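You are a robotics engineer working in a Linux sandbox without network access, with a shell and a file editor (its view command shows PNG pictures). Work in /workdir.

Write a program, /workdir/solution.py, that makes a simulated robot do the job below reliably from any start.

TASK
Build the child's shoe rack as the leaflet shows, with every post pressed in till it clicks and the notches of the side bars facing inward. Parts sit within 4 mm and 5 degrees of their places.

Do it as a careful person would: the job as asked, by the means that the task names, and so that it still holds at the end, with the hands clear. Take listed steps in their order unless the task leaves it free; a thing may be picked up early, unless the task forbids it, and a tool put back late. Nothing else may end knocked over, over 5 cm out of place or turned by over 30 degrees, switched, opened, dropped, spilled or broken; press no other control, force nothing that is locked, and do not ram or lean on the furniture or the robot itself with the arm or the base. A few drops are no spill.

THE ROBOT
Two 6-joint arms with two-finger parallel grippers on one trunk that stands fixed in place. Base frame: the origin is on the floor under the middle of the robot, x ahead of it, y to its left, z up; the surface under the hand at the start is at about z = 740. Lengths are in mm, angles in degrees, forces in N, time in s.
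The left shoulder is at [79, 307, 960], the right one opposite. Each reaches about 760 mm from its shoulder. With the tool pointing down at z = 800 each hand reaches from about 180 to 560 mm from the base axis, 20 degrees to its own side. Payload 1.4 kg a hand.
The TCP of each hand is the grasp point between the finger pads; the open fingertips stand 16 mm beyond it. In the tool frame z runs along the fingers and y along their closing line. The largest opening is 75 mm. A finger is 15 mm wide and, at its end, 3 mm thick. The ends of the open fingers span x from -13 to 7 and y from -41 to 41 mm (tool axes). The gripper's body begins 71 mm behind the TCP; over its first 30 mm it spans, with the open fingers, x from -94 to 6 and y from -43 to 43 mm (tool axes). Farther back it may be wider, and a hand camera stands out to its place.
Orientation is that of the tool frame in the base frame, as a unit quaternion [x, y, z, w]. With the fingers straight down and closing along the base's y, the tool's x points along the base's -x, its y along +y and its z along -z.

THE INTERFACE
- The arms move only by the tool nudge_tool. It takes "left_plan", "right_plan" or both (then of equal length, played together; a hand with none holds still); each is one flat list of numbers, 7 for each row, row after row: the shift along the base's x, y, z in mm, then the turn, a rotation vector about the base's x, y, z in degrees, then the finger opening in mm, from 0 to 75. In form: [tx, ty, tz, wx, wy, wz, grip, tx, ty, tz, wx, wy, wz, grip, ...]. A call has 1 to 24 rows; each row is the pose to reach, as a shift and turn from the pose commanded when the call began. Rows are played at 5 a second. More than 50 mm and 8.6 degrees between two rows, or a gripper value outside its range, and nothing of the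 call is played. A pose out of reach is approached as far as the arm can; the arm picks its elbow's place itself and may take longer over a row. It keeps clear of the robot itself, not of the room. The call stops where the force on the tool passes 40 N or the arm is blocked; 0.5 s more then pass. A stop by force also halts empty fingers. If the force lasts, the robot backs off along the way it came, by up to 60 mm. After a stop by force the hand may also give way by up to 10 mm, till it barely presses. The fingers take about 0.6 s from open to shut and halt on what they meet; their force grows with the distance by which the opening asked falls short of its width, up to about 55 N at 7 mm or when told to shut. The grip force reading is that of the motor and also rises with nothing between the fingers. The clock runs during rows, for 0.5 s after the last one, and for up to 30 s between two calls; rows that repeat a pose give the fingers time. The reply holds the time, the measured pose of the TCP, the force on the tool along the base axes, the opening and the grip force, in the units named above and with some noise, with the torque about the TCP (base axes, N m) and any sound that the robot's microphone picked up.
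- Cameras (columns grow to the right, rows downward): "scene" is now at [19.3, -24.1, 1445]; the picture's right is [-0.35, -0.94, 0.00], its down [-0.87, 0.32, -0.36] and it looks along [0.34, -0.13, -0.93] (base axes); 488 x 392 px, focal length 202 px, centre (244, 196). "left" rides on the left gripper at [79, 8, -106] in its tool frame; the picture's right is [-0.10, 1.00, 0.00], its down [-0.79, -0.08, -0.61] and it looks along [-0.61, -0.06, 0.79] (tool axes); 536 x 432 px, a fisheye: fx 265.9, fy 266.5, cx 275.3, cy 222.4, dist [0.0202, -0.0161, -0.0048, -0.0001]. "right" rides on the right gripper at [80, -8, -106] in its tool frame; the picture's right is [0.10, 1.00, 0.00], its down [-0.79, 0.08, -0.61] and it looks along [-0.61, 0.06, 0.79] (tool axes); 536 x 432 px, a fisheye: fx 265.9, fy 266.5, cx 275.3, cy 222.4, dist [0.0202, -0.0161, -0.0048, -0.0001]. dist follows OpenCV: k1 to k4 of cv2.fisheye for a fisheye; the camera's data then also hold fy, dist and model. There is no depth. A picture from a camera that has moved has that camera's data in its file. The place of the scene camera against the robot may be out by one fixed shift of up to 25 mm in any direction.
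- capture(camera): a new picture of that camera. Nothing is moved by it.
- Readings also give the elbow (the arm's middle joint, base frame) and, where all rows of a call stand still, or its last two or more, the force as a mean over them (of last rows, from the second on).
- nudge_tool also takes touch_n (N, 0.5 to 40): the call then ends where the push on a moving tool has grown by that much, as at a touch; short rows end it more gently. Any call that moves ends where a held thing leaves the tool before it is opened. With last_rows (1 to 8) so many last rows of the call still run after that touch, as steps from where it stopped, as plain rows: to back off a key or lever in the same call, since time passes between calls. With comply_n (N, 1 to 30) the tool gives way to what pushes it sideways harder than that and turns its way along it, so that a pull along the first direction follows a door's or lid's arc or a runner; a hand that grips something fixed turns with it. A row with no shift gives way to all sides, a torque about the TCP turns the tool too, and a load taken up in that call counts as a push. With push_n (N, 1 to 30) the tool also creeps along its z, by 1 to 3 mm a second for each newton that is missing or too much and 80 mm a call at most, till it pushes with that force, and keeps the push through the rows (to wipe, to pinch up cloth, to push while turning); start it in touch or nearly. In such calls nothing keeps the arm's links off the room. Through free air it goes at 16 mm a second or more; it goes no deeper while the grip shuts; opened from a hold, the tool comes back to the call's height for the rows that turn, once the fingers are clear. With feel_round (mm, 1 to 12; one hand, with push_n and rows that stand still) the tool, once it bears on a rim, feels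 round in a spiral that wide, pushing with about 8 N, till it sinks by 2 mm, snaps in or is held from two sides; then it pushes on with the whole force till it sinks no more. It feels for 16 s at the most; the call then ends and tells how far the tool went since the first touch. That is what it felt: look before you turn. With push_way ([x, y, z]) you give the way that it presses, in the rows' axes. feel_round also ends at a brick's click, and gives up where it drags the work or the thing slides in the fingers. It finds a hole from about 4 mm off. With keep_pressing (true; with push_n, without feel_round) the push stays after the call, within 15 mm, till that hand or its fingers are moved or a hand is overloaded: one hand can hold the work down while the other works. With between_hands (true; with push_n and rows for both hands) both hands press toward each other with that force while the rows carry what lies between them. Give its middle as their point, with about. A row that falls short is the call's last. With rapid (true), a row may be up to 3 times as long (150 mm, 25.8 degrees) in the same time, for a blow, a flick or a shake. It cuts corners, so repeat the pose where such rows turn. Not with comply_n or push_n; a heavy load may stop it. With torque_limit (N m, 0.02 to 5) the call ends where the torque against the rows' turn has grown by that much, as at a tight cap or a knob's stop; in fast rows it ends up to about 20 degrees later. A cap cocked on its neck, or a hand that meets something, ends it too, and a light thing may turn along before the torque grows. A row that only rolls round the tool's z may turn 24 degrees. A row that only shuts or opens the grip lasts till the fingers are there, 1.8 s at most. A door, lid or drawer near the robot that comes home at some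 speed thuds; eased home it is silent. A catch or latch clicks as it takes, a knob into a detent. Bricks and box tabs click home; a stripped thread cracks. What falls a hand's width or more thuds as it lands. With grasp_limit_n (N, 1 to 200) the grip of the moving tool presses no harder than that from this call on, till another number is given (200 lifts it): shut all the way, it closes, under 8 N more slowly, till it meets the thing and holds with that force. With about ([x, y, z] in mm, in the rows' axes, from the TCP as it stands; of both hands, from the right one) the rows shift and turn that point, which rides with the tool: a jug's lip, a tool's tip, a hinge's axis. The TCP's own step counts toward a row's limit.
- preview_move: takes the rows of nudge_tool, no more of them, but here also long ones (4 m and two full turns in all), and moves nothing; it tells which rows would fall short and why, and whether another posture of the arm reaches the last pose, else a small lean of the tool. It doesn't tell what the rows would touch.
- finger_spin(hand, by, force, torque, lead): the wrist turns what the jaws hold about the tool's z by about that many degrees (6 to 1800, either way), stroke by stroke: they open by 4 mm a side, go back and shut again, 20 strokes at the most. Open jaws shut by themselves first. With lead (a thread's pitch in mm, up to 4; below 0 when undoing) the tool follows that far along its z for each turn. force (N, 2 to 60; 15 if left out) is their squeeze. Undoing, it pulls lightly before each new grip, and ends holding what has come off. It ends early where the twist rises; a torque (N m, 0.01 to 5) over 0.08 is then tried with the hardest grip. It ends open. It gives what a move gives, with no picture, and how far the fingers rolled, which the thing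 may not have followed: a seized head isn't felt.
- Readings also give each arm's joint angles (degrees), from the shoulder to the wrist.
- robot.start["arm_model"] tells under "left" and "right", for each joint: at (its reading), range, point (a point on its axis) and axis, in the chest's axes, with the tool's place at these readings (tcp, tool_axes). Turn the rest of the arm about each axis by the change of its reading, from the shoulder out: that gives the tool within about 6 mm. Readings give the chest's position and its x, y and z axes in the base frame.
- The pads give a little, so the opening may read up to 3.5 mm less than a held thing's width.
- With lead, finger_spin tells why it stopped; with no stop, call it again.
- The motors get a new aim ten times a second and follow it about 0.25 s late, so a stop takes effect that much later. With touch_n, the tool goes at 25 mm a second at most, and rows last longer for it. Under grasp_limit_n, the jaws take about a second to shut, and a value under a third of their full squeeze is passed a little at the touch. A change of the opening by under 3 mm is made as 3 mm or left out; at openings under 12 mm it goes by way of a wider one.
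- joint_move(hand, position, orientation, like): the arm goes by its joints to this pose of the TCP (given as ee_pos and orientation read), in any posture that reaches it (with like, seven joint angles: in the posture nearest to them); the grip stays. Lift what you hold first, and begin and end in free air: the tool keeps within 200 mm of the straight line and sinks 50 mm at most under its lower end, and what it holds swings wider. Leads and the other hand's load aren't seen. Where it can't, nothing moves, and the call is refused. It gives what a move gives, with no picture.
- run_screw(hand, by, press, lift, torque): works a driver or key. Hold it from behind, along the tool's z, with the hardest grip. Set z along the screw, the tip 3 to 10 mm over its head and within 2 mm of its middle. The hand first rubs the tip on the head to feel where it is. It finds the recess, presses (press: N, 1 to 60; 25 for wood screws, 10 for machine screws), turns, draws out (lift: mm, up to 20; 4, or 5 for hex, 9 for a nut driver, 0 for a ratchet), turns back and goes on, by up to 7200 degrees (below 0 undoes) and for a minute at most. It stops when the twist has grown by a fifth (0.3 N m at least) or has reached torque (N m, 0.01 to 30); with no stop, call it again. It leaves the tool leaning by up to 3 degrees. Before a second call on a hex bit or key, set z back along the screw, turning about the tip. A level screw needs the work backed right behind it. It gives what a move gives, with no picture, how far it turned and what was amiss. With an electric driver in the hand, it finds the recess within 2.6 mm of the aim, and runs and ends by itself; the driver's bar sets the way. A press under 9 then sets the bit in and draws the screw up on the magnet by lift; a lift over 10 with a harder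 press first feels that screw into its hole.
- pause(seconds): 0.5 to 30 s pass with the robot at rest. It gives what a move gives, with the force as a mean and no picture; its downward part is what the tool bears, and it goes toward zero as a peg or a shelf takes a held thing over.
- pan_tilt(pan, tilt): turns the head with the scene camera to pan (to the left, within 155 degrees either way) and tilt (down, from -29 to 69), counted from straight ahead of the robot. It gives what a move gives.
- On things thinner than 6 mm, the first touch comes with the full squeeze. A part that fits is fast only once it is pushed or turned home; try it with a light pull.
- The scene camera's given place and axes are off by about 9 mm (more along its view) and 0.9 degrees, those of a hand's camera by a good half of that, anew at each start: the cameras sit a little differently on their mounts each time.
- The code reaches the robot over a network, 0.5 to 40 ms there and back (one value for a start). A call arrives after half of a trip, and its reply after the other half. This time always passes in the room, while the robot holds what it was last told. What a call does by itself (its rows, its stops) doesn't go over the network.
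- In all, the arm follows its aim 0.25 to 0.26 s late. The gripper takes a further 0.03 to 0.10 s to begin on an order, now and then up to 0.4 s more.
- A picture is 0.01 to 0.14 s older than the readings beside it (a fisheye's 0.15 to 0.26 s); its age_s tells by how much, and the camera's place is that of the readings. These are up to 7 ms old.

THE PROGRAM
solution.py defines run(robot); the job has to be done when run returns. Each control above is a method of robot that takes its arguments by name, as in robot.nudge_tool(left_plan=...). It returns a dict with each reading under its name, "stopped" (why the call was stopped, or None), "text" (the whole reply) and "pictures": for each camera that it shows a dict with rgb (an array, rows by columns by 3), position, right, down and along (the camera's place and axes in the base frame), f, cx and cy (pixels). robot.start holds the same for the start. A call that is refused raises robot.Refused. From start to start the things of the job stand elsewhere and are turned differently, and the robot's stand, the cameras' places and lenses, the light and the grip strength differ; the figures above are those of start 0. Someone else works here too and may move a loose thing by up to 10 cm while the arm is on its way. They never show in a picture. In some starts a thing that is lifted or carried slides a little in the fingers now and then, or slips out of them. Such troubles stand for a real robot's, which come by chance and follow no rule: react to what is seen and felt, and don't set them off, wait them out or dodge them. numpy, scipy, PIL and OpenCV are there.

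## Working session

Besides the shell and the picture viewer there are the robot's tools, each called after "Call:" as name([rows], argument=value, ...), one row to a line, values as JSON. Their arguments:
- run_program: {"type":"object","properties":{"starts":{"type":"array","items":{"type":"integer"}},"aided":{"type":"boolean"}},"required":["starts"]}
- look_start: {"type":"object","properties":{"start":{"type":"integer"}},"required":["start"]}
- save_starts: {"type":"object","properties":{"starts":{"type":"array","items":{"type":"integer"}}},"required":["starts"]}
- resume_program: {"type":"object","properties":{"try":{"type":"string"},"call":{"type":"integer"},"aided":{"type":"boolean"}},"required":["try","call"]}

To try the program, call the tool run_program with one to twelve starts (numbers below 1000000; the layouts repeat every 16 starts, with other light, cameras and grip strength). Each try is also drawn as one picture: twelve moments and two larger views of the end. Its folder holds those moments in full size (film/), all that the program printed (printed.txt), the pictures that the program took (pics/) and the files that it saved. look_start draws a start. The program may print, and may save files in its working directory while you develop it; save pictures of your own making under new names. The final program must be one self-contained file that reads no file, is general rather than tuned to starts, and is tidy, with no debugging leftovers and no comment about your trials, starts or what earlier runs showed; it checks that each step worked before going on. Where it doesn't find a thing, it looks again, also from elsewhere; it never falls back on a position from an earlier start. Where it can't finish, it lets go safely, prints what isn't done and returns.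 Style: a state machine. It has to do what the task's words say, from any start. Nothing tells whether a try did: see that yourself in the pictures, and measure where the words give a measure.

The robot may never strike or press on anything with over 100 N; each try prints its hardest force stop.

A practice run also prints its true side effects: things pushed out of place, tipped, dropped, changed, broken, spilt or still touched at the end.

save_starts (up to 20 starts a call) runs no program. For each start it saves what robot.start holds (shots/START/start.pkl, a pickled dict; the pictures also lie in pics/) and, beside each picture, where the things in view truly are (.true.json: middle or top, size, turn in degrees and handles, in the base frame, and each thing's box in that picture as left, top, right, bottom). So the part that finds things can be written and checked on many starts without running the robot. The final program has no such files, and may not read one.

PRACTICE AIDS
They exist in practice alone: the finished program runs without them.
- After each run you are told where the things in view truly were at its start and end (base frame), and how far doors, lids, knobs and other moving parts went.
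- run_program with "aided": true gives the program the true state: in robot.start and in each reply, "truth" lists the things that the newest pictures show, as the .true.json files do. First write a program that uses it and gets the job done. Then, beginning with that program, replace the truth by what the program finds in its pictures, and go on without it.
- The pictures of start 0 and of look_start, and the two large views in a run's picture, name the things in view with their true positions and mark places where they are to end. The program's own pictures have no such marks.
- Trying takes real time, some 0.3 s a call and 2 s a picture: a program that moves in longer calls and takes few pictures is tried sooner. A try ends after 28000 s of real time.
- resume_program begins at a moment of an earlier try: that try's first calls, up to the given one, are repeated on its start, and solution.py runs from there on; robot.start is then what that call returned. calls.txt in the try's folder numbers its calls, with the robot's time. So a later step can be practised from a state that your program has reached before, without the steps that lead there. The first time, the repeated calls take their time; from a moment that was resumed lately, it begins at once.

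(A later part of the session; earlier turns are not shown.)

```bash
cd /workdir; sed -n '/^#290/,/^#424/p' runs/016_start4/trace.txt | cut -c1-260
```

```text
#290 choose: left middle bar 
#290 pick: lower far rail ('right', 2.4, array([ 417.2, -302.5,  764.6]), array([ 0.,  0., -1.]))
      #292 t=341 right 24 rows [ 426.8 -299.9  828.6] F [-0.1 -0.3  2.6] w 30.4 stops so far: 1
      #294 t=342 right 3 rows [ 428.3 -300.9  822. ] F [ 0.  -0.2  2.8] w 30.4 stops so far: 1
    look #295 right 0.3s known 21 ra2:51/148 sh0:70/220 mi12:0/12 ra19:77/69 ra16:92/74 ra17:91/57 ra15:99/68 ra20:88/49 ra18:85/40 po3:95/44 po5:100/35 | shelf [-5.9 -3.7 -0.5]; rail [-8.6 -4.2  0.7]
      #297 t=345 right 8 rows [ 425.7 -300.1  764.6] F [ 1.  -0.7  1.6] w 30.4 stops so far: 1
      #299 t=346 right 2 rows [ 425.6 -299.6  764.3] F [ 2.  -0.4  4.9] w 10.9 stops so far: 1
      #301 t=348 right 7 rows [ 429.  -300.3  822.1] F [-0.4 -0.1 -3.7] w 10.9 stops so far: 1
#301 carry: lower far rail 
#301 fit: lower far rail ('right', 1.1, array([472.5, -92.6, 877.8]), array([ 0.3, -0. , -1. ]))
      #303 t=351 left 15 rows [ 299.4  473.3 1021.9] F [3.  1.7 2.4] w 45.4 stops so far: 1
      #305 t=357 right 24 rows [475.6 -80.3 927.2] F [5.5 3.4 1.1] w 10.9 stops so far: 1
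      #307 t=358 right 1 rows [476.  -80.1 927.3] F [6.1 4.2 0.9] w 10.9 stops so far: 1
    look #308 right 0.3s known 21 sh0:99/283 mi12:100/32 ra19:58/26 po3:14/22 | shelf [-6.8 -4.3 -0.5]; rail [-6.4 -8.5  5.2]
       misfit [ -5.1   0.1 -23.5   7.2   1.7 -68. ] unsure 3.77
      #310 t=362 left 15 rows [425.6 119.5 976.4] F [ 3.6 -2.2  0.4] w 74.6 stops so far: 1
    look #311 left 0.5s known 21 mi11:92/83 po1:65/34 ra19:45/96 mi12:96/48 po7:72/80 po8:100/80 po9:100/80 po10:100/82 ra20:68/28 po5:64/50 ra18:42/12 sh0:93/30 ra2:79/24 to14:94/16 | shelf [-6.3 -4.6 -0.4]; rail [-6.2 -8.9  5.3]
       misfit [ -4.6   0.2 -23.7   7.3   1.9 -68. ] unsure 3.76
      #313 t=365 left 5 rows [415.8 119.8 915. ] F [-0.4 -0.7  2.6] w 74.6 stops so far: 1
    look #314 left 0.5s known 21 sh0:100/89 mi11:94/80 po1:42/79 mi12:97/94 ra19:49/80 to14:97/29 po4:89/35 ra20:80/50 po7:55/80 po8:98/80 po9:100/80 po10:100/80 po5:70/64 ra18:72/25 ra15:95/19 ra2:62/24 to13:62/16 | shelf [-6.3 -4.5 -0.4]; rail [-6.4 -7.9  5.
       misfit [ -4.4   0.4 -23.9   7.4   2.1 -68.1] unsure 11.68
      #316 t=369 left 11 rows [334.1  68.3 912.3] F [-1.1  3.  -0.8] w 74.6 stops so far: 1
    look #317 left 0.4s known 21 sh0:89/161 ra2:54/39 po1:38/65 mi11:85/110 mi12:93/121 to13:72/90 to14:92/110 ra19:56/80 po4:100/63 ra20:79/58 po6:100/61 ra18:90/21 po5:64/64 po8:100/80 po9:100/80 po10:100/80 po3:53/34 ra15:56/16 | shelf [-6.3 -4.7 -0.5]; rai
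       misfit [ -5.7 -11.  -27.4  -3.9 -11.3 -26.2] unsure 3.32
  TROUBLE the rail and its seat are not seen well enough
#317 recover: lower far rail 
#317 choose: lower far rail 
#317 carry: lower far rail 
#317 fit: lower far rail ('right', 1.1, array([ 467.1, -103.1,  891.8]), array([ 0.3, -0. , -1. ]))
      #319 t=372 right 8 rows [471.7 -92.3 935.5] F [5.3 3.8 1.2] w 10.9 stops so far: 1
    look #320 right 0.2s known 21 sh0:100/281 mi12:99/83 ra19:69/39 | shelf [-6.5 -3.7 -0.5]; rail [  2.    4.  -18.3]
       misfit [  3.6   0.  -46.4 -11.7   4.4 -14.3] unsure 4.34
      #322 t=376 left 11 rows [457.9 190.  929.4] F [ 0.3 -0.8  1.7] w 74.6 stops so far: 1
    look #323 left 0.4s known 21 mi11:82/91 po1:64/87 to14:90/119 ra19:43/49 po6:95/43 po7:70/82 po8:100/80 po9:100/80 to13:64/33 po10:100/80 sh0:94/18 | shelf [-6.5 -3.9 -0.5]; rail [  3.1   3.9 -18.2]
       misfit [  3.5  -0.1 -46.4 -11.8   4.2 -14.4] unsure 4.33
      #325 t=381 left 17 rows [307.8 134.3 939.3] F [-2.2  4.1 -1.8] w 74.6 stops so far: 1
    look #326 left 0.4s known 21 sh0:97/92 po1:49/65 mi11:81/136 to13:87/141 to14:89/106 ra19:58/52 po4:97/58 po6:100/57 po7:85/41 po9:100/66 po10:100/80 | shelf [-6.4 -4.3 -0.5]; rail [  2.5   7.3 -13. ]
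       misfit [  1.9  -2.7 -38.4  -8.8  -0.8 -32.9] unsure 1.25
      #328 t=384 right 8 rows [468.7 -95.5 913.6] F [0.8 1.6 1.4] w 10.9 stops so far: 1
       hovered [  1.4   0.3 -17.7   2.6   0.1 -18.4]
    look #329 left 0.4s known 21 sh0:90/92 po1:37/67 mi11:76/128 to13:87/141 to14:96/100 ra19:58/52 po4:97/58 po6:98/58 po7:83/41 po9:100/62 po10:100/80 | shelf [-6.4 -4.3 -0.5]; rail [  2.1   8.9 -11.5]
       misfit [  1.3  -0.3 -16.5   2.5  -0.5 -17.8] unsure 1.36
      #331 t=386 right 8 rows [469.5 -95.8 919.3] F [ 1.  -0.2  1.7] w 10.9 stops so far: 1
       hovered [  0.8   0.  -22.4  -0.3   0.2 -22.9]
      #333 t=388 right 6 rows [470.1 -96.4 899.6] F [0.6 0.1 2.7] w 10.9 stops so far: 1
    look #334 left 0.3s known 21 sh0:95/91 po1:37/67 mi11:77/137 to13:94/141 to14:95/100 ra19:52/44 po4:98/58 po6:100/58 po7:83/42 po9:100/77 po10:100/81 | shelf [-6.8 -4.7 -0.5]; rail [  1.1   9.4 -15.4]
       misfit [-0.2  0.6 -1.5 -0.9  0.8  0.9] unsure 3.44
#334 secure: lower far rail 
      #336 t=390 right 2 rows [471.7 -95.8 898.8] F [ 0.7 -0.4  1.6] w 29.8 stops so far: 1
      #338 t=392 right 7 rows [471.8 -97.2 956.7] F [ 0.5 -0.2 -1.8] w 29.8 stops so far: 1
    look #339 left 0.4s known 21 sh0:86/91 po1:42/66 mi11:79/136 to13:92/141 to14:91/100 ra19:5/44 po4:97/58 po6:100/58 po7:90/41 po9:100/76 po10:100/80 | shelf [-7.1 -4.5 -0.5]; rail [ 6.2  1.2 51.4]
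    look #340 right 0.3s known 21 sh0:94/267 mi12:100/109 ra19:44/68 po6:100/44 ra2:25/12 | shelf [-6.9 -4.5 -0.5]; rail [ 6.5  1.2 51.4]
#340 choose: lower far rail 
#340 pick: lower middle rail ('right', 1.7, array([ 460. , -422.5,  762.7]), array([ 0.3,  0. , -0.9]))
      #342 t=398 right 23 rows [ 470.6 -422.4  823.5] F [-0.7 -1.5  2.8] w 29.8 stops so far: 1
    look #343 right 0.3s known 21 ra2:46/71 ra16:59/82 ra18:52/64 ra15:71/49 ra17:47/49 ra20:75/73 po5:0/63 sh0:84/44 | shelf [-18.9  -6.2  -0.5]; rail [-10.7  -1.7   0.3]
      #345 t=400 right 8 rows [ 474.6 -422.4  768.5] F [ 0.  -1.   2.1] w 29.8 stops so far: 1
      #347 t=402 right 2 rows [ 475.  -423.3  768.2] F [ 0.1 -1.7  4.6] w 10.9 stops so far: 1
      #349 t=404 right 7 rows [ 478.4 -424.1  825.8] F [ 0.2  0.4 -2.8] w 10.9 stops so far: 1
#349 carry: lower middle rail 
#349 fit: lower middle rail ('right', 0.1, array([427.4, -46.1, 875.5]), array([ 0.1,  0.3, -0.9]))
      #351 t=409 right 23 rows [431.4 -34.4 924.4] F [-0.3  0.1  1. ] w 10.9 stops so far: 1
    look #352 right 0.4s known 21 sh0:78/147 po1:33/43 ra16:72/39 ra19:14/65 mi11:48/42 to13:38/26 po6:100/17 po4:96/55 po7:91/43 po8:57/51 po9:100/12 | shelf [-10.1  -3.4  -0.5]; rail [-6.8 -1.   4. ]
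       misfit [ 13.3   3.4 -65.6   8.9   7.6 -19.4] unsure 3.04
      #354 t=414 left 17 rows [344.4  23.9 910.1] F [ 3.3 -2.8 -0.5] w 74.6 stops so far: 1
    look #355 left 0.5s known 21 sh0:93/122 ra2:59/39 mi11:82/66 mi12:91/159 ra19:16/90 ra16:44/72 ra20:87/84 ra18:79/43 ra17:67/12 ra15:90/83 po4:92/38 po6:87/53 po3:65/65 po5:71/66 po7:71/80 | shelf [-7.5 -4.8 -0.6]; rail [-5.7 -2.1  3.7]
       misfit [ 15.3   3.  -64.6   9.9   7.4 -18. ] unsure 8.92
      #357 t=418 left 11 rows [379.  123.5 979.3] F [-0.1  0.  -2.4] w 74.6 stops so far: 1
    look #358 left 0.6s known 21 sh0:89/63 po1:57/79 mi11:76/110 to14:86/129 to13:82/56 ra16:58/77 ra19:43/14 mi12:42/45 po6:85/27 po7:71/80 po8:100/80 po9:100/80 po5:62/63 po10:100/80 po4:100/23 ra20:84/32 ra18:46/13 ra2:56/27 | shelf [-7.4 -4.9 -0.6]; rail [
       misfit [ 15.9   8.4 -27.1  11.2   9.2 -19.4] unsure 8.17
      #360 t=422 left 7 rows [416.9 183.3 946.3] F [ 2.8 -1.5  0.1] w 74.6 stops so far: 1
    look #361 left 0.5s known 21 sh0:93/70 po1:62/89 mi11:86/116 to14:94/102 ra19:29/41 ra16:76/33 mi12:38/16 po4:62/34 po6:91/54 po7:66/80 po8:94/80 po9:100/80 po10:100/80 to13:62/32 po5:77/47 ra20:41/29 ra2:62/21 | shelf [-7.2 -4.8 -0.6]; rail [ -5.6  -5.  -
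       misfit [ 15.1   7.7 -26.8  12.4   8.2 -20.1] unsure 8.06
  TROUBLE the rail and its seat are not seen well enough
#361 recover: lower middle rail 
      #363 t=424 right 5 rows [432.3 -34.1 971.2] F [-6.8 -5.5 -3.2] w 10.9 stops so far: 1
#363 choose: lower middle rail 
#363 carry: lower middle rail 
#363 fit: lower middle rail ('right', 0.2, array([440.1, -39.8, 892.1]), array([ 0.1,  0.4, -0.9]))
      #365 t=426 right 8 rows [444.  -26.2 937.4] F [5.7 4.3 1. ] w 10.9 stops so far: 1
    look #366 right 0.4s known 21 sh0:68/181 po1:78/40 ra16:98/45 ra19:14/63 to13:91/33 mi11:89/66 po6:100/22 po4:95/61 po7:100/82 po8:95/43 | shelf [-5.7 -4.8 -0.6]; rail [ -3.2   1.4 -20.7]
       misfit [  0.2 -10.8  -1.8] unsure 7.19
      #368 t=430 left 10 rows [301.  -41.2 936. ] F [-1.5  4.1 -0.7] w 74.6 stops so far: 1
    look #369 left 0.5s known 21 sh0:93/136 ra2:62/88 mi11:83/94 mi12:91/143 ra16:54/92 ra19:6/70 ra20:85/81 ra18:83/47 ra17:78/54 ra15:92/73 po3:70/64 po6:100/64 po5:59/64 po7:95/22 po1:100/15 | shelf [-5.9 -4.4 -0.6]; rail [ -7.  -21.6 -11.6]
       misfit [  3.9  15.  -38.4   3.   15.1 -37.6] unsure 2.50
      #371 t=433 left 8 rows [387.7  90.  994.6] F [ 2.  -2.6  1.3] w 74.6 stops so far: 1
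    look #372 left 0.6s known 21 sh0:78/100 ra2:40/78 mi11:97/100 mi12:75/129 ra16:55/101 ra19:26/88 ra20:89/88 ra18:92/48 ra17:92/50 ra15:100/48 po3:72/64 po7:85/82 po6:91/23 po5:66/64 po8:100/27 po1:100/13 | shelf [-6.  -4.2 -0.6]; rail [ -8.1 -20.9 -12.1]
       misfit [  7.8  14.  -38.2   1.2  15.  -36.8] unsure 1.96
      #374 t=437 left 8 rows [401.6 150.7 939.5] F [-0.6 -1.2  1.2] w 74.6 stops so far: 1
    look #375 left 0.5s known 21 sh0:71/157 mi11:84/128 mi12:91/149 ra16:53/95 ra19:24/79 ra20:95/58 ra18:100/34 po4:76/45 po6:100/63 ra15:84/49 po7:100/82 po3:84/64 po5:66/44 po8:80/20 po1:83/23 | shelf [-6.1 -4.7 -0.6]; rail [ -8.3 -20.8 -12.4]
       misfit [  9.3  13.1 -38.1  -0.2  14.7 -36.4] unsure 1.00
      #377 t=440 right 8 rows [449.3 -14.5 919.6] F [7.2 3.8 1.1] w 10.9 stops so far: 1
      #379 t=442 right 8 rows [448.4 -13.9 920.6] F [ 6.3  4.  -0.4] w 10.9 stops so far: 1
      #381 t=444 right 8 rows [449.  -12.  922.3] F [6.9 3.  1.5] w 10.9 stops so far: 1
       hovered [ -1.3   0.1 -21.2  -1.5   0.1 -21.1]
    look #382 left 0.5s known 21 sh0:63/159 mi11:84/131 mi12:72/116 ra16:50/66 ra19:34/35 ra20:98/56 ra18:100/35 po4:71/48 po6:88/64 ra15:93/44 po7:100/80 po3:78/64 po5:72/64 po8:50/20 po1:75/24 | shelf [-6.2 -5.  -0.6]; rail [ -8.4 -20.2 -12.4]
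       misfit [ -1.2   0.  -21.3  -1.6   0.1 -21.2] unsure 1.22
       hovered [ -1.2   0.  -21.3  -1.6   0.1 -21.2]
      #384 t=446 right 6 rows [450.   -9.8 901.4] F [0.7 0.4 2.4] w 10.9 stops so far: 1
    look #385 left 0.5s known 21 sh0:71/159 mi11:83/129 mi12:86/125 ra16:45/71 ra19:19/31 ra20:98/57 ra18:94/35 po4:71/48 po6:100/63 ra15:95/43 po7:100/80 po3:84/64 po5:75/63 po8:75/20 po1:71/24 | shelf [-5.8 -5.1 -0.6]; rail [ -8.2 -18.9 -11.5]
       misfit [-2.1 -2.5 -1.4 -2.4 -2.4 -4.8] unsure 3.18
#385 secure: lower middle rail 
      #387 t=448 right 2 rows [448.9 -10.6 899.7] F [0.3 0.7 1.9] w 29.8 stops so far: 1
      #389 t=450 right 6 rows [450.1 -10.8 959. ] F [-6.2 -5.4 -2.9] w 29.8 stops so far: 1
    look #390 left 0.4s known 21 sh0:70/161 mi11:83/132 mi12:94/129 ra16:50/54 ra19:16/43 ra20:97/58 ra18:97/35 po4:78/49 po6:100/63 ra15:95/43 po7:100/80 po3:81/64 po5:70/60 po8:85/20 po1:76/25 | shelf [-6.2 -5.3 -0.6]; rail [-10.8 -20.4  46.4]
    look #391 right 0.4s known 21 sh0:82/176 po1:70/23 mi11:90/87 to13:100/22 ra16:77/71 ra19:7/55 po6:100/39 po4:85/60 to14:76/33 po7:100/82 po8:100/43 | shelf [-6.1 -5.2 -0.6]; rail [ -6.1 -18.6  44.2]
  TROUBLE the rail has not sunk into its place
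#391 recover: lower middle rail 
#391 choose: lower middle rail 
#391 pick: lower middle rail ('right', 3.4, array([444. , -43. , 874.3]), array([ 0.3,  0.3, -0.9]))
      #393 t=454 right 12 rows [433.9 -28.1 936.6] F [-0.8 -0.1  1.7] w 29.8 stops so far: 1
    look #394 right 0.4s known 21 sh0:81/234 ra16:73/79 mi11:82/51 po1:52/40 ra19:8/51 to14:75/24 to13:94/47 po6:100/24 po7:100/82 po4:100/53 | shelf [-6.3 -5.1 -0.6]; rail [-11.2 -19.1  50.3]
      #396 t=457 right 8 rows [442.6 -30.1 888.5] F [-0.1  0.7  1.9] w 29.8 stops so far: 1
      #398 t=458 right 2 rows [441.9 -30.1 887.2] F [-0.5  0.2  1.8] w 0.0 stops so far: 1
      #400 t=459 right 2 rows [441.7 -30.4 885.5] F [0.  1.  1.5] w 30.1 stops so far: 1
      #402 t=461 right 7 rows [427.1 -25.9 941.2] F [-0.6 -1.  -2.4] w 30.1 stops so far: 1
  TROUBLE the fingers missed the rail
#402 recover: lower middle rail 
#402 choose: lower middle rail 
#402 pick: lower middle rail ('right', 3.1, array([439.9, -43.5, 880.6]), array([ 0.1,  0.3, -0.9]))
      #404 t=464 right 11 rows [443.6 -30.8 941.7] F [6.2 3.5 2.6] w 30.1 stops so far: 1
    look #405 right 0.4s known 21 sh0:85/213 po1:65/26 ra16:66/79 mi11:83/54 ra19:8/51 to13:88/41 to14:70/23 po6:100/24 po7:100/77 po4:96/54 po8:100/21 | shelf [-6.2 -5.1 -0.6]; rail [ -8.9 -22.5  49.2]
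      #407 t=467 right 9 rows [442.7 -33.7 885.4] F [-0.2 -1.3  1.7] w 30.1 stops so far: 1
      #409 t=469 right 8 rows [447.4 -35.  885.7] F [ 1.6 -0.2  2.2] w 30.1 stops so far: 1
      #411 t=470 right 2 rows [447.4 -35.6 884. ] F [-1.1 -1.6  0.9] w 0.0 stops so far: 1
      #413 t=471 right 2 rows [447.6 -35.4 883.9] F [1.5 0.1 2. ] w 30.1 stops so far: 1
      #415 t=473 right 7 rows [449.9 -36.  941.6] F [-0.2 -0.4 -2.8] w 30.1 stops so far: 1
  TROUBLE the fingers missed the rail
#415 recover: lower middle rail 
#415 choose: lower middle rail 
#415 pick: lower middle rail ('right', 3.6, array([ 415.1, -463.1,  764.3]), array([-0.,  0., -1.]))
      #417 t=479 right 24 rows [ 427.  -461.7  822.8] F [-2.1 -0.7  2.9] w 30.1 stops so far: 1
    look #418 right 0.2s known 21 ra2:66/102 ra15:73/71 ra18:76/76 ra17:44/63 ra20:97/61 po5:100/45 sh0:94/71 | shelf [-6.8 -4.8 -0.6]; rail [-12.5  -3.7   0.2]
      #420 t=481 right 8 rows [ 423.6 -460.2  764.6] F [-1.2 -0.3  2. ] w 30.1 stops so far: 1
      #422 t=482 right 2 rows [ 423.4 -461.   764.5] F [-0.3  0.1  4.9] w 10.9 stops so far: 1
      #424 t=484 right 7 rows [ 426.7 -462.   823. ] F [-0.1  0.6 -2.7] w 10.9 stops so far: 1
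#424 carry: lower middle rail 
```

```bash
cd /workdir/dev; cat > t41.py <<'EOF'
from common import *
# held rail: replay watcher looks with the in-hand pose of the carry snapshot
def crop(job,v,t,s=4,size=130,poses=()):
    b=job.belief; back=inv(b.camera(v.name)); T=b.where(t)
    ends=apply(back@T,RAIL.ends); e=ends[norm(ends).argmin()]; u=v.pixels(e+0.12*(ends.mean(0)-e))
    img=cv2.resize((255*(v.rgb/255)**.8)[:,:,::-1].astype(np.uint8),None,fx=s,fy=s,interpolation=cv2.INTER_CUBIC)
    for X,col in poses:
        P,o=job.sight.outline(v,RAIL,X,job.sight.surroundings(v.name,thing=t))
        for p in (v.pixels(apply(X,P))+.5)*s-.5: cv2.circle(img,tuple(np.round(p*16).astype(int)),18,col,-1,cv2.LINE_AA,4)
    x0,y0=np.clip(u-size/2,0,[536-size,432-size]).astype(int)*s
    return img[y0:y0+size*s,x0:x0+size*s].copy()
SETS={301:[311,314,317,323,326,329,334],349:[355,358,361,369,372,375,382,385],424:[]}
if __name__=='__main__':
  ims=[]
  for c,ns in SETS.items():
    j0=snap(16,c,'carry'); r0=j0.belief.held('right')
    for n in ns:
        job=snap(16,n); b=job.belief; h,p=picture(job.folder,n); t=b.held('right')
        t.pose=r0.pose.copy(); b.derive(t,np.zeros((6,b.size)),j0.belief.P[r0.slot,r0.slot]); job.unsettle(t); t.misses=0
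        v=job.sight.view(h,p); job.sight.follow_all(v,[x for x in b.known() if x is not t and x.kind is not RAIL])
        X0=inv(b.camera(h))@b.where(t); f=job.sight.follow(v,t)
        print(n,h,'share %.2f/%d'%(f.share,f.count),'in hand change',between(r0.pose,t.pose)/[1,1,1,DEG,DEG,DEG],'unsure %.2f'%job.unsure(t))
        im=crop(job,v,t,3,130,[(X0,(0,255,255)),(f.pose,(255,0,255))]); cv2.putText(im,str(n),(5,20),0,.6,(0,255,0),2); ims.append(im)
  mont(ims,'/workdir/v/a.png',4,1)
EOF
python t41.py
```

```text
311 left share 0.83/94 in hand change [-0.13 -0.02  1.81  0.    0.42  0.03] unsure 1.94
314 left share 0.87/84 in hand change [-0.66  0.01  1.62 -0.   -0.11 -0.01] unsure 1.86
317 left share 0.97/78 in hand change [-15.63  -0.03   0.83   0.     0.85   0.03] unsure 2.78
323 left share 0.95/42 in hand change [ 5.42 -0.02  0.52 -0.    0.46  0.03] unsure 2.69
326 left share 0.98/48 in hand change [-2.16  0.01  1.11 -0.    0.59  0.  ] unsure 3.56
329 left share 0.94/48 in hand change [-1.62  0.02  3.27 -0.    0.82 -0.  ] unsure 3.62
334 left share 0.96/48 in hand change [-1.57  0.02  1.78 -0.    0.54 -0.01] unsure 4.09
355 left share 0.86/77 in hand change [ 5.42 -0.01  2.57  0.    0.89  0.  ] unsure 1.62
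358 left share 0.76/59 in hand change [-3.22  0.02  6.35  0.    1.85  0.01] unsure 2.33
361 left share 0.92/61 in hand change [ 2.1   0.01  3.52 -0.01  0.89 -0.02] unsure 2.65
369 left share 0.86/93 in hand change [6.15 0.   2.27 0.   0.86 0.  ] unsure 2.58
372 left share 0.83/96 in hand change [ 8.62  0.01  1.56 -0.    1.17  0.  ] unsure 1.70
375 left share 0.96/68 in hand change [3.1  0.   2.38 0.   1.11 0.  ] unsure 3.18
382 left share 0.87/86 in hand change [ 5.04  0.01  2.17 -0.    0.82 -0.  ] unsure 3.19
385 left share 0.86/56 in hand change [ 1.17  0.01  3.02 -0.    1.48 -0.01] unsure 4.04
```

View /workdir/v/a.png

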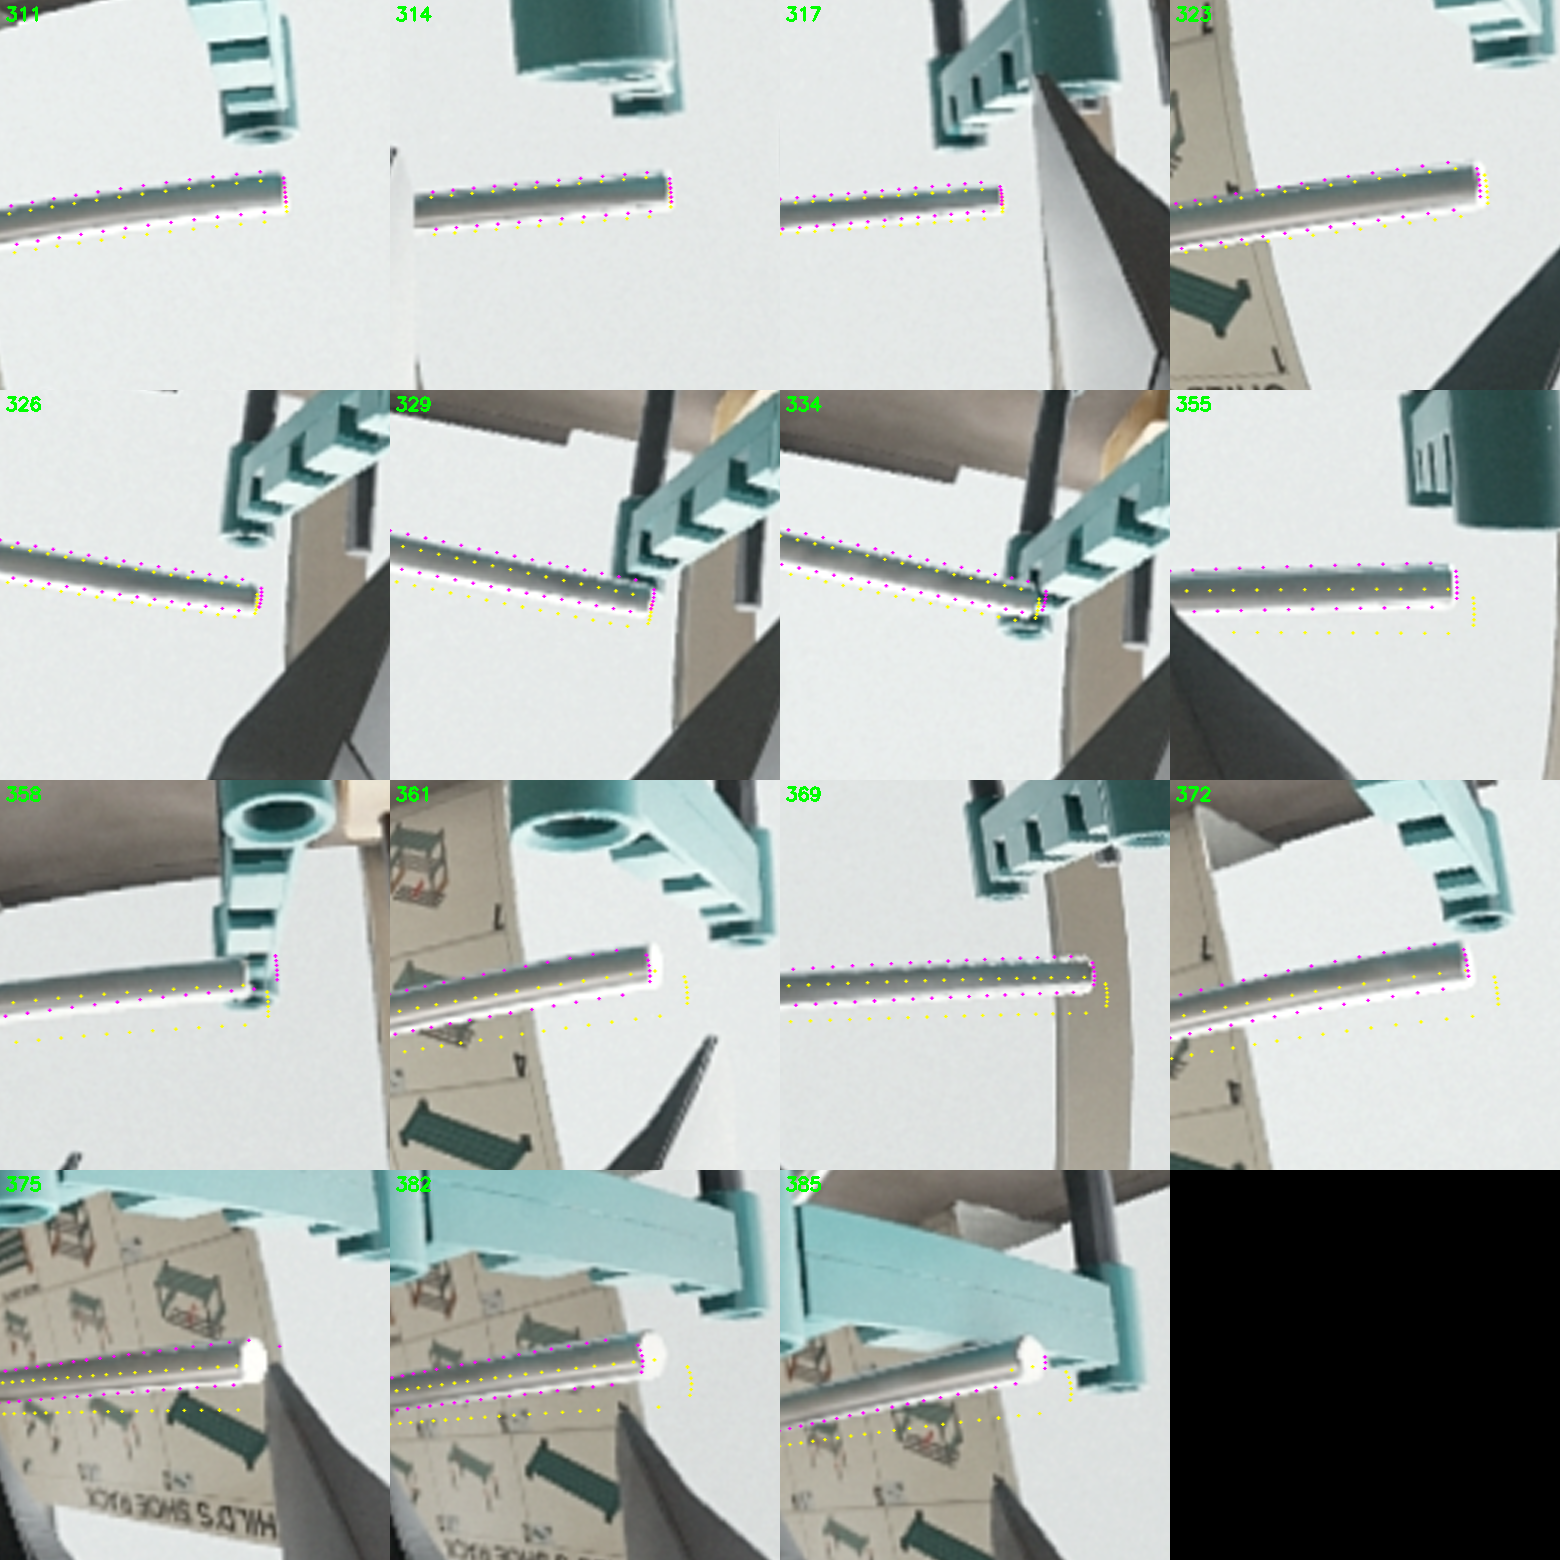

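```bash
cd /workdir/dev; cat ed.py; cat > e4.py <<'EOF'
from ed import sub
sub('../src/b_shapes.py',
'''    """A glossy rod along z, of which a band of the given half width stands out in a picture, with or without its end faces."""

    def __init__(self, radius, length, band, faces):''','''    """A glossy rod along z, of which a band of the given half width stands out in a picture; its end faces don't."""

    def __init__(self, radius, length, band):''',
'self.radius, self.half, self.band, self.faces = radius, length / 2, band, faces','self.radius, self.half, self.band = radius, length / 2, band',
''' * toward * (-1 if self.faces and eye @ end > self.half else 1)''',' * toward',
'Rod(8, 118, 7.3, False)','Rod(8, 118, 7.3)','Rod(6, 320, 5.8, True)','Rod(6, 320, 5.8)')
sub('../src/d_sight.py',
'''        merit = 0
        if colour == "silver":
            fall = norm(fall)
            merit = -0.8 * np.minimum(sum(np.roll(fall, -k, 1) for k in range(5, 11)) / 6, 0.12)
        peak = (fall >= maximum_filter(fall, (1, 3))) & (np.abs(steps) <= reach[:, None]) & (fall > (0.04 if colour == "silver" else 0.08))
        merit += np.minimum(fall, 0.12 if colour == "silver" else 0.25) * np.exp(-0.5 * (steps / reach[:, None]) ** 2) + 0.2 * np.minimum(fall, 0.25 if colour == "silver" else 9)
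''','''        unrest_beyond = 0
        if colour == "silver":
            fall = 0.5 * np.tanh(4 * norm(fall))
            unrest_beyond = np.minimum(sum(np.roll(fall, -k, 1) for k in range(5, 11)) / 6, 0.25)
        peak = (fall >= maximum_filter(fall, (1, 3))) & (np.abs(steps) <= reach[:, None]) & (fall > 0.08)
        merit = np.minimum(fall, 0.25) * np.exp(-0.5 * (steps / reach[:, None]) ** 2) + 0.2 * fall - 0.8 * unrest_beyond
''',
'''

class Fit:''','''
    def rail_end(self, X, rim, reach):
        """How far along its z a rail's end is from this rim; NaN if it isn't clear within so many pixels.

        Whatever the rail mirrors, it looks alike all along; so its end is the first sharp change on the way out.
        """
        way = np.sign(rim[0, 2]) * UP
        mm = 1 / norm(np.diff(self.pixels(apply(X, [rim[0], rim[0] + way])), axis=0))[0]
        steps = np.arange(-reach - 10, reach + 3, 0.25)
        lines = apply(X, rim[:, None] + mm * steps[:, None] * way)
        change = gaussian_filter1d(stand_out(sample(self.rgb, self.pixels(lines)), "silver"), 3, axis=1, order=1)
        change = np.mean(np.tanh(16 * norm(change)), 0)
        sharp = (change >= maximum_filter(change, 9)) & (change > max(0.2, 0.5 * change.max()))
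        first = steps[np.argmax(sharp)]
        clear = sharp.any() and abs(first) <= reach and mm < 2 and self.shows(lines).mean() > 0.9
        return first * mm * way[2] if clear else np.nan


class Fit:''')
s=open('../src/d_sight.py').read()
a=s.index('    def fit(self, view'); b=s.index('    def follow(self, view')
s=s[:a]+'''    def fit(self, view, kind, start, doubt, surroundings):
        """The pose near start at which the outline meets the picture's edges; None if too little of it is in view.

        A seventh unknown is how much wider or narrower than it is the thing looks.
        """
        doubt = doubt + spread(0.05, 0.02)
        points, out = self.outline(view, kind, start, surroundings)
        if len(points) < 12:
            return None
        X = self.search(view, kind, start, doubt, points, out)
        soft = kind is RAIL
        prior = np.zeros((7, 7))
        prior[:6, :6], prior[6, 6] = np.linalg.inv(doubt), 0.3 if soft else 3
        H = None
        for _ in range(3):
            points, out = self.outline(view, kind, X, surroundings)
            if len(points) < 12:
                return None
            uv, normal, moves = view.linearise(X, points, out)
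            rim = soft & (np.abs(points[:, 2]) >= RAIL.length / 2)
            if soft:
                moves = view.linearise(X, points * UP, out)[2]
            J = np.c_[(normal[:, None] @ moves)[:, 0], ~rim]
            unsure = np.linalg.inv(prior + (J.T @ J / len(J) if H is None else H / 20))
            reach = np.clip(1.5 + soft + 1.5 * np.sqrt(np.sum(J @ unsure * J, 1)), 2, 18)
            offset, found = view.edges(uv, normal, kind.colour, reach)
            for end in (rim & (points[:, 2] < 0), rim & (points[:, 2] > 0)):
                if end.any():
                    leeway = 2 + 3 * np.sqrt(np.mean(np.sum(J[end, :6] @ doubt * J[end, :6], 1)))
                    shift = view.rail_end(X, points[end], min(leeway, 25)) if end.sum() > 2 else np.nan
                    offset[end], found[end], reach[end] = np.nan_to_num(shift) * J[end, 2], np.isfinite(shift), 3 * leeway
            x, away = np.zeros(7), np.r_[local(start, X), 0]
            for scale in (2, 1, 0.5, 0, 0):
                residual = offset - J @ x
                weight = found * 4 * min(1, 80 / len(J)) / (1 + (residual / (0.7 + soft + scale * reach / 3)) ** 2) ** 2
                H = J.T @ (weight[:, None] * J)
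                x = np.linalg.solve(H + prior, J.T @ (weight * offset) - prior @ away)
            X = X @ twist(x[:6])
        residual = offset - J @ x
        information = H[:6, :6] - np.outer(H[6, :6], H[6, :6]) / (H[6, 6] + prior[6, 6])
        floor = spread([0.7, 0.7, 0.3], 0.15) if soft else spread(0.15, 0.3 / kind.length / DEG)
        floor *= max(1, norm(apply(X, points).mean(0)) / view.focal[0]) ** 2
        blunt = np.linalg.inv(np.eye(6) + information @ floor)
        share = np.mean(found & (np.abs(residual) < 1.2 + soft))
        return Fit(X, blunt @ information, -blunt @ J[:, :6].T @ (weight * residual), share, len(J))

'''+s[b:]
open('../src/d_sight.py','w').write(s)
EOF
python e4.py; python t41.py
```

```text
def sub(path,*pairs):
    path='/workdir/'+path; s=open(path).read()
    for a,b in zip(pairs[::2],pairs[1::2]):
        if isinstance(a,tuple):
            i=s.index(a[0]); j=s.index(a[1],i); s=s[:i]+b+s[j:]
        else:
            assert s.count(a)==1,(s.count(a),a); s=s.replace(a,b)
    open(path,'w').write(s)
311 left share 0.83/94 in hand change [-0.13 -0.02  1.81  0.    0.42  0.03] unsure 1.94
314 left share 0.87/84 in hand change [-0.66  0.01  1.62 -0.   -0.11 -0.01] unsure 1.86
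317 left share 0.97/78 in hand change [-15.63  -0.03   0.83   0.     0.85   0.03] unsure 2.78
323 left share 0.95/42 in hand change [ 5.42 -0.02  0.52 -0.    0.46  0.03] unsure 2.69
326 left share 0.98/48 in hand change [-2.16  0.01  1.11 -0.    0.59  0.  ] unsure 3.56
329 left share 0.94/48 in hand change [-1.62  0.02  3.27 -0.    0.82 -0.  ] unsure 3.62
334 left share 0.96/48 in hand change [-1.57  0.02  1.78 -0.    0.54 -0.01] unsure 4.09
355 left share 0.86/77 in hand change [ 5.42 -0.01  2.57  0.    0.89  0.  ] unsure 1.62
358 left share 0.76/59 in hand change [-3.22  0.02  6.35  0.    1.85  0.01] unsure 2.33
361 left share 0.92/61 in hand change [ 2.1   0.01  3.52 -0.01  0.89 -0.02] unsure 2.65
369 left share 0.86/93 in hand change [6.15 0.   2.27 0.   0.86 0.  ] unsure 2.58
372 left share 0.83/96 in hand change [ 8.62  0.01  1.56 -0.    1.17  0.  ] unsure 1.70
375 left share 0.96/68 in hand change [3.1  0.   2.38 0.   1.11 0.  ] unsure 3.18
382 left share 0.87/86 in hand change [ 5.04  0.01  2.17 -0.    0.82 -0.  ] unsure 3.19
385 left share 0.86/56 in hand change [ 1.17  0.01  3.02 -0.    1.48 -0.01] unsure 4.04Traceback (most recent call last):
  File "/workdir/dev/e4.py", line 2, in <module>
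    sub('../src/b_shapes.py',
    ~~~^^^^^^^^^^^^^^^^^^^^^^
    '''    """A glossy rod along z, of which a band of the given half width stands out in a picture, with or without its end faces."""
    ^^^^^^^^^^^^^^^^^^^^^^^^^^^^^^^^^^^^^^^^^^^^^^^^^^^^^^^^^^^^^^^^^^^^^^^^^^^^^^^^^^^^^^^^^^^^^^^^^^^^^^^^^^^^^^^^^^^^^^^^^^^^^^^^^^
    ...<5 lines>...
    ''' * toward * (-1 if self.faces and eye @ end > self.half else 1)''',' * toward',
    ^^^^^^^^^^^^^^^^^^^^^^^^^^^^^^^^^^^^^^^^^^^^^^^^^^^^^^^^^^^^^^^^^^^^^^^^^^^^^^^^^^
    'Rod(8, 118, 7.3, False)','Rod(8, 118, 7.3)','Rod(6, 320, 5.8, True)','Rod(6, 320, 5.8)')
    ^^^^^^^^^^^^^^^^^^^^^^^^^^^^^^^^^^^^^^^^^^^^^^^^^^^^^^^^^^^^^^^^^^^^^^^^^^^^^^^^^^^^^^^^^
  File "/workdir/dev/ed.py", line 2, in sub
    path='/workdir/'+path; s=open(path).read()
                             ~~~~^^^^^^
FileNotFoundError: [Errno 2] No such file or directory: '/workdir/../src/b_shapes.py'
```

View /workdir/v/a.png

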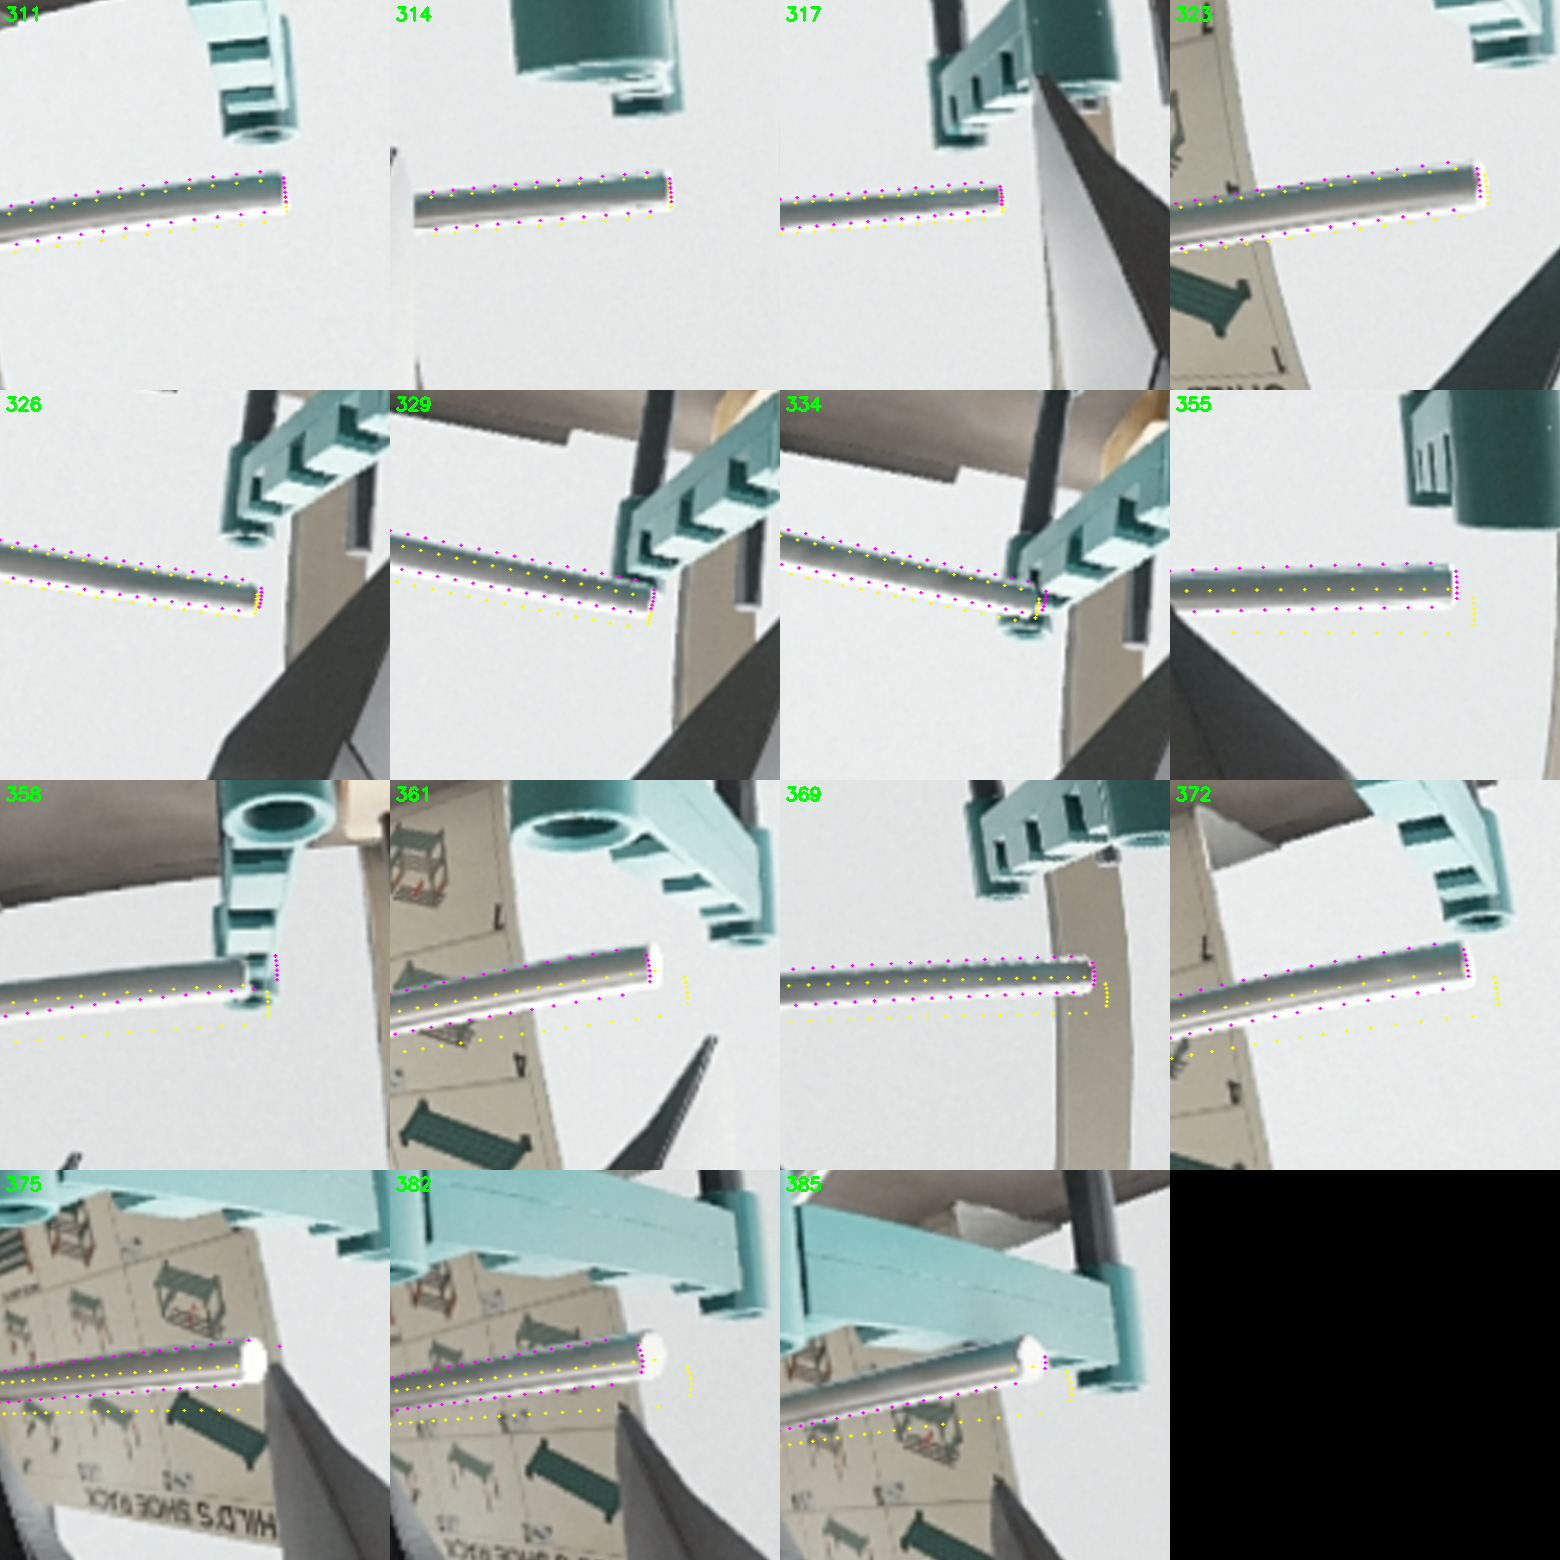

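```bash
cd /workdir/dev; sed -i "s#sub('../src#sub('src#" e4.py; python e4.py; cat > t42.py <<'EOF'
from t41 import *
# sequential replay from the carry snapshots
ims=[]
SETS={301:[308,311,314,317,320,323,326,329,334],349:[352,355,358,361,366,369,372,375,382,385]}
if len(sys.argv)>1: SETS={424:sorted(n for n in (int(f[-7:-4]) for f in glob.glob('/workdir/runs/016_start4/snaps/look*')) if 424<n<int(sys.argv[1]))}
for c,ns in SETS.items():
    job=snap(16,c,'carry'); b=job.belief; t=b.held('right'); p0=t.pose.copy(); job.unsettle(t)
    seat=snap(16,ns[0]).seat
    for r in b.of(RAIL):
        if r.built: b.lose(r)
    for n in ns:
        j=snap(16,n); h,p=picture(job.folder,n)
        for hh in HANDS: b.moved(hh,j.belief.q[hh],j.belief.lean[hh],j.belief.opening[hh])
        v=job.sight.view(h,p); job.sight.follow_all(v,[x for x in b.known() if x is not t])
        X0=inv(b.camera(h))@b.where(t); f=job.sight.follow(v,t)
        print(n,h,'share %.2f/%d'%(f.share,f.count),'in hand change',between(p0,t.pose)/[1,1,1,DEG,DEG,DEG],'unsure %.2f'%job.unsure(t),job.misfit(t,b.shelf.pose@seat.pose).ravel(), 'end info %.1f'%f.information[2,2])
        if h=='left': im=crop(job,v,t,3,100,[(X0,(0,255,255)),(f.pose,(255,0,255))]); cv2.putText(im,str(n),(5,20),0,.6,(0,255,0),2); ims.append(im)
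mont(ims,'/workdir/v/a.png',5,1)
EOF
python t42.py
```

```text
308 right share 0.96/24 in hand change [ 1.64 -0.52  1.77  0.01  2.28  0.54] unsure 4.14 [  1.21   0.05 -44.42  -2.68   0.84 -33.99] end info 0.0
311 left share 0.78/94 in hand change [ 0.92 -0.56  2.16  0.01  0.74  0.6 ] unsure 0.98 [  0.36  -0.3  -40.02  -2.24   0.12 -37.58] end info 7.6
314 left share 0.82/84 in hand change [ 0.62 -0.54  2.17  0.02  0.38  0.57] unsure 0.90 [  0.15  -0.4  -39.28  -1.74  -0.11 -38.5 ] end info 6.9
317 left share 0.83/78 in hand change [ 0.39 -0.58  2.07  0.04  0.4   0.47] unsure 0.82 [ -0.21  -0.9  -39.66  -1.25  -0.74 -38.53] end info 4.7
320 right share 0.92/25 in hand change [ 0.3  -0.64  1.88  0.04  0.37  0.5 ] unsure 0.72 [  5.15  11.53 -48.1    0.51  12.27 -46.09] end info 0.0
323 left share 0.86/43 in hand change [ 0.58 -0.59  1.49  0.04  0.37  0.47] unsure 0.68 [  5.27  11.76 -48.58   0.79  12.47 -46.72] end info 7.5
326 left share 0.98/48 in hand change [ 0.48 -0.49  1.36  0.03  0.38  0.41] unsure 0.63 [  5.53  11.55 -49.08   1.62  12.17 -46.85] end info 3.5
329 left share 0.91/47 in hand change [ 0.47 -0.44  1.46  0.03  0.41  0.38] unsure 0.85 [  4.88  15.3  -26.75  13.2   14.18 -29.34] end info 4.1
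334 left share 0.94/48 in hand change [ 0.44 -0.42  1.38  0.02  0.41  0.36] unsure 0.86 [  4.18  15.77 -14.28  10.34  14.91 -13.67] end info 3.9
352 right share 1.00/29 in hand change [-2.27 -0.04  0.42 -0.06  0.28 -0.19] unsure 2.89 [ 10.39   0.04 -43.62   7.02   0.59 -40.91] end info 0.1
355 left share 0.77/75 in hand change [ 8.16 -0.05  2.22 -0.06  0.78 -0.18] unsure 0.79 [ 13.69   9.6  -38.4    9.75  10.29 -33.61] end info 7.6
358 left share 0.84/79 in hand change [ 8.15 -0.04  2.11 -0.09  0.95 -0.25] unsure 0.70 [ 13.79   9.16 -39.16  10.17   9.81 -32.43] end info 8.0
361 left share 0.87/63 in hand change [ 7.99 -0.02  2.33 -0.09  0.97 -0.27] unsure 0.68 [ 14.37   9.26 -38.51  10.76   9.91 -31.87] end info 5.5
366 right share 1.00/33 in hand change [ 8.3  -0.04  2.28 -0.06  0.93 -0.18] unsure 0.66 [  0.92   0.27 -49.04  -0.12   0.44 -47.59] end info 0.0
369 left share 0.89/92 in hand change [ 7.97 -0.16  2.44 -0.07  0.91 -0.23] unsure 0.58 [  0.7   -0.21 -48.53  -0.33  -0.05 -47.81] end info 5.0
372 left share 0.85/96 in hand change [ 7.86 -0.16  2.4  -0.06  0.93 -0.22] unsure 0.54 [  0.79  -0.33 -48.81  -0.24  -0.16 -48.11] end info 6.8
375 left share 0.84/74 in hand change [ 7.81 -0.16  2.24 -0.06  0.94 -0.22] unsure 0.55 [  0.89  -0.31 -49.36  -0.19  -0.14 -48.2 ] end info 0.0
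382 left share 0.86/85 in hand change [ 7.82 -0.15  2.17 -0.06  0.92 -0.22] unsure 0.72 [ -9.26 -13.53 -32.65  -0.96 -14.71 -33.14] end info 1.4
385 left share 0.80/93 in hand change [ 7.81 -0.15  2.12 -0.07  0.93 -0.22] unsure 0.94 [-10.83 -15.73 -12.99  -1.78 -16.98 -16.49] end info 1.4
```

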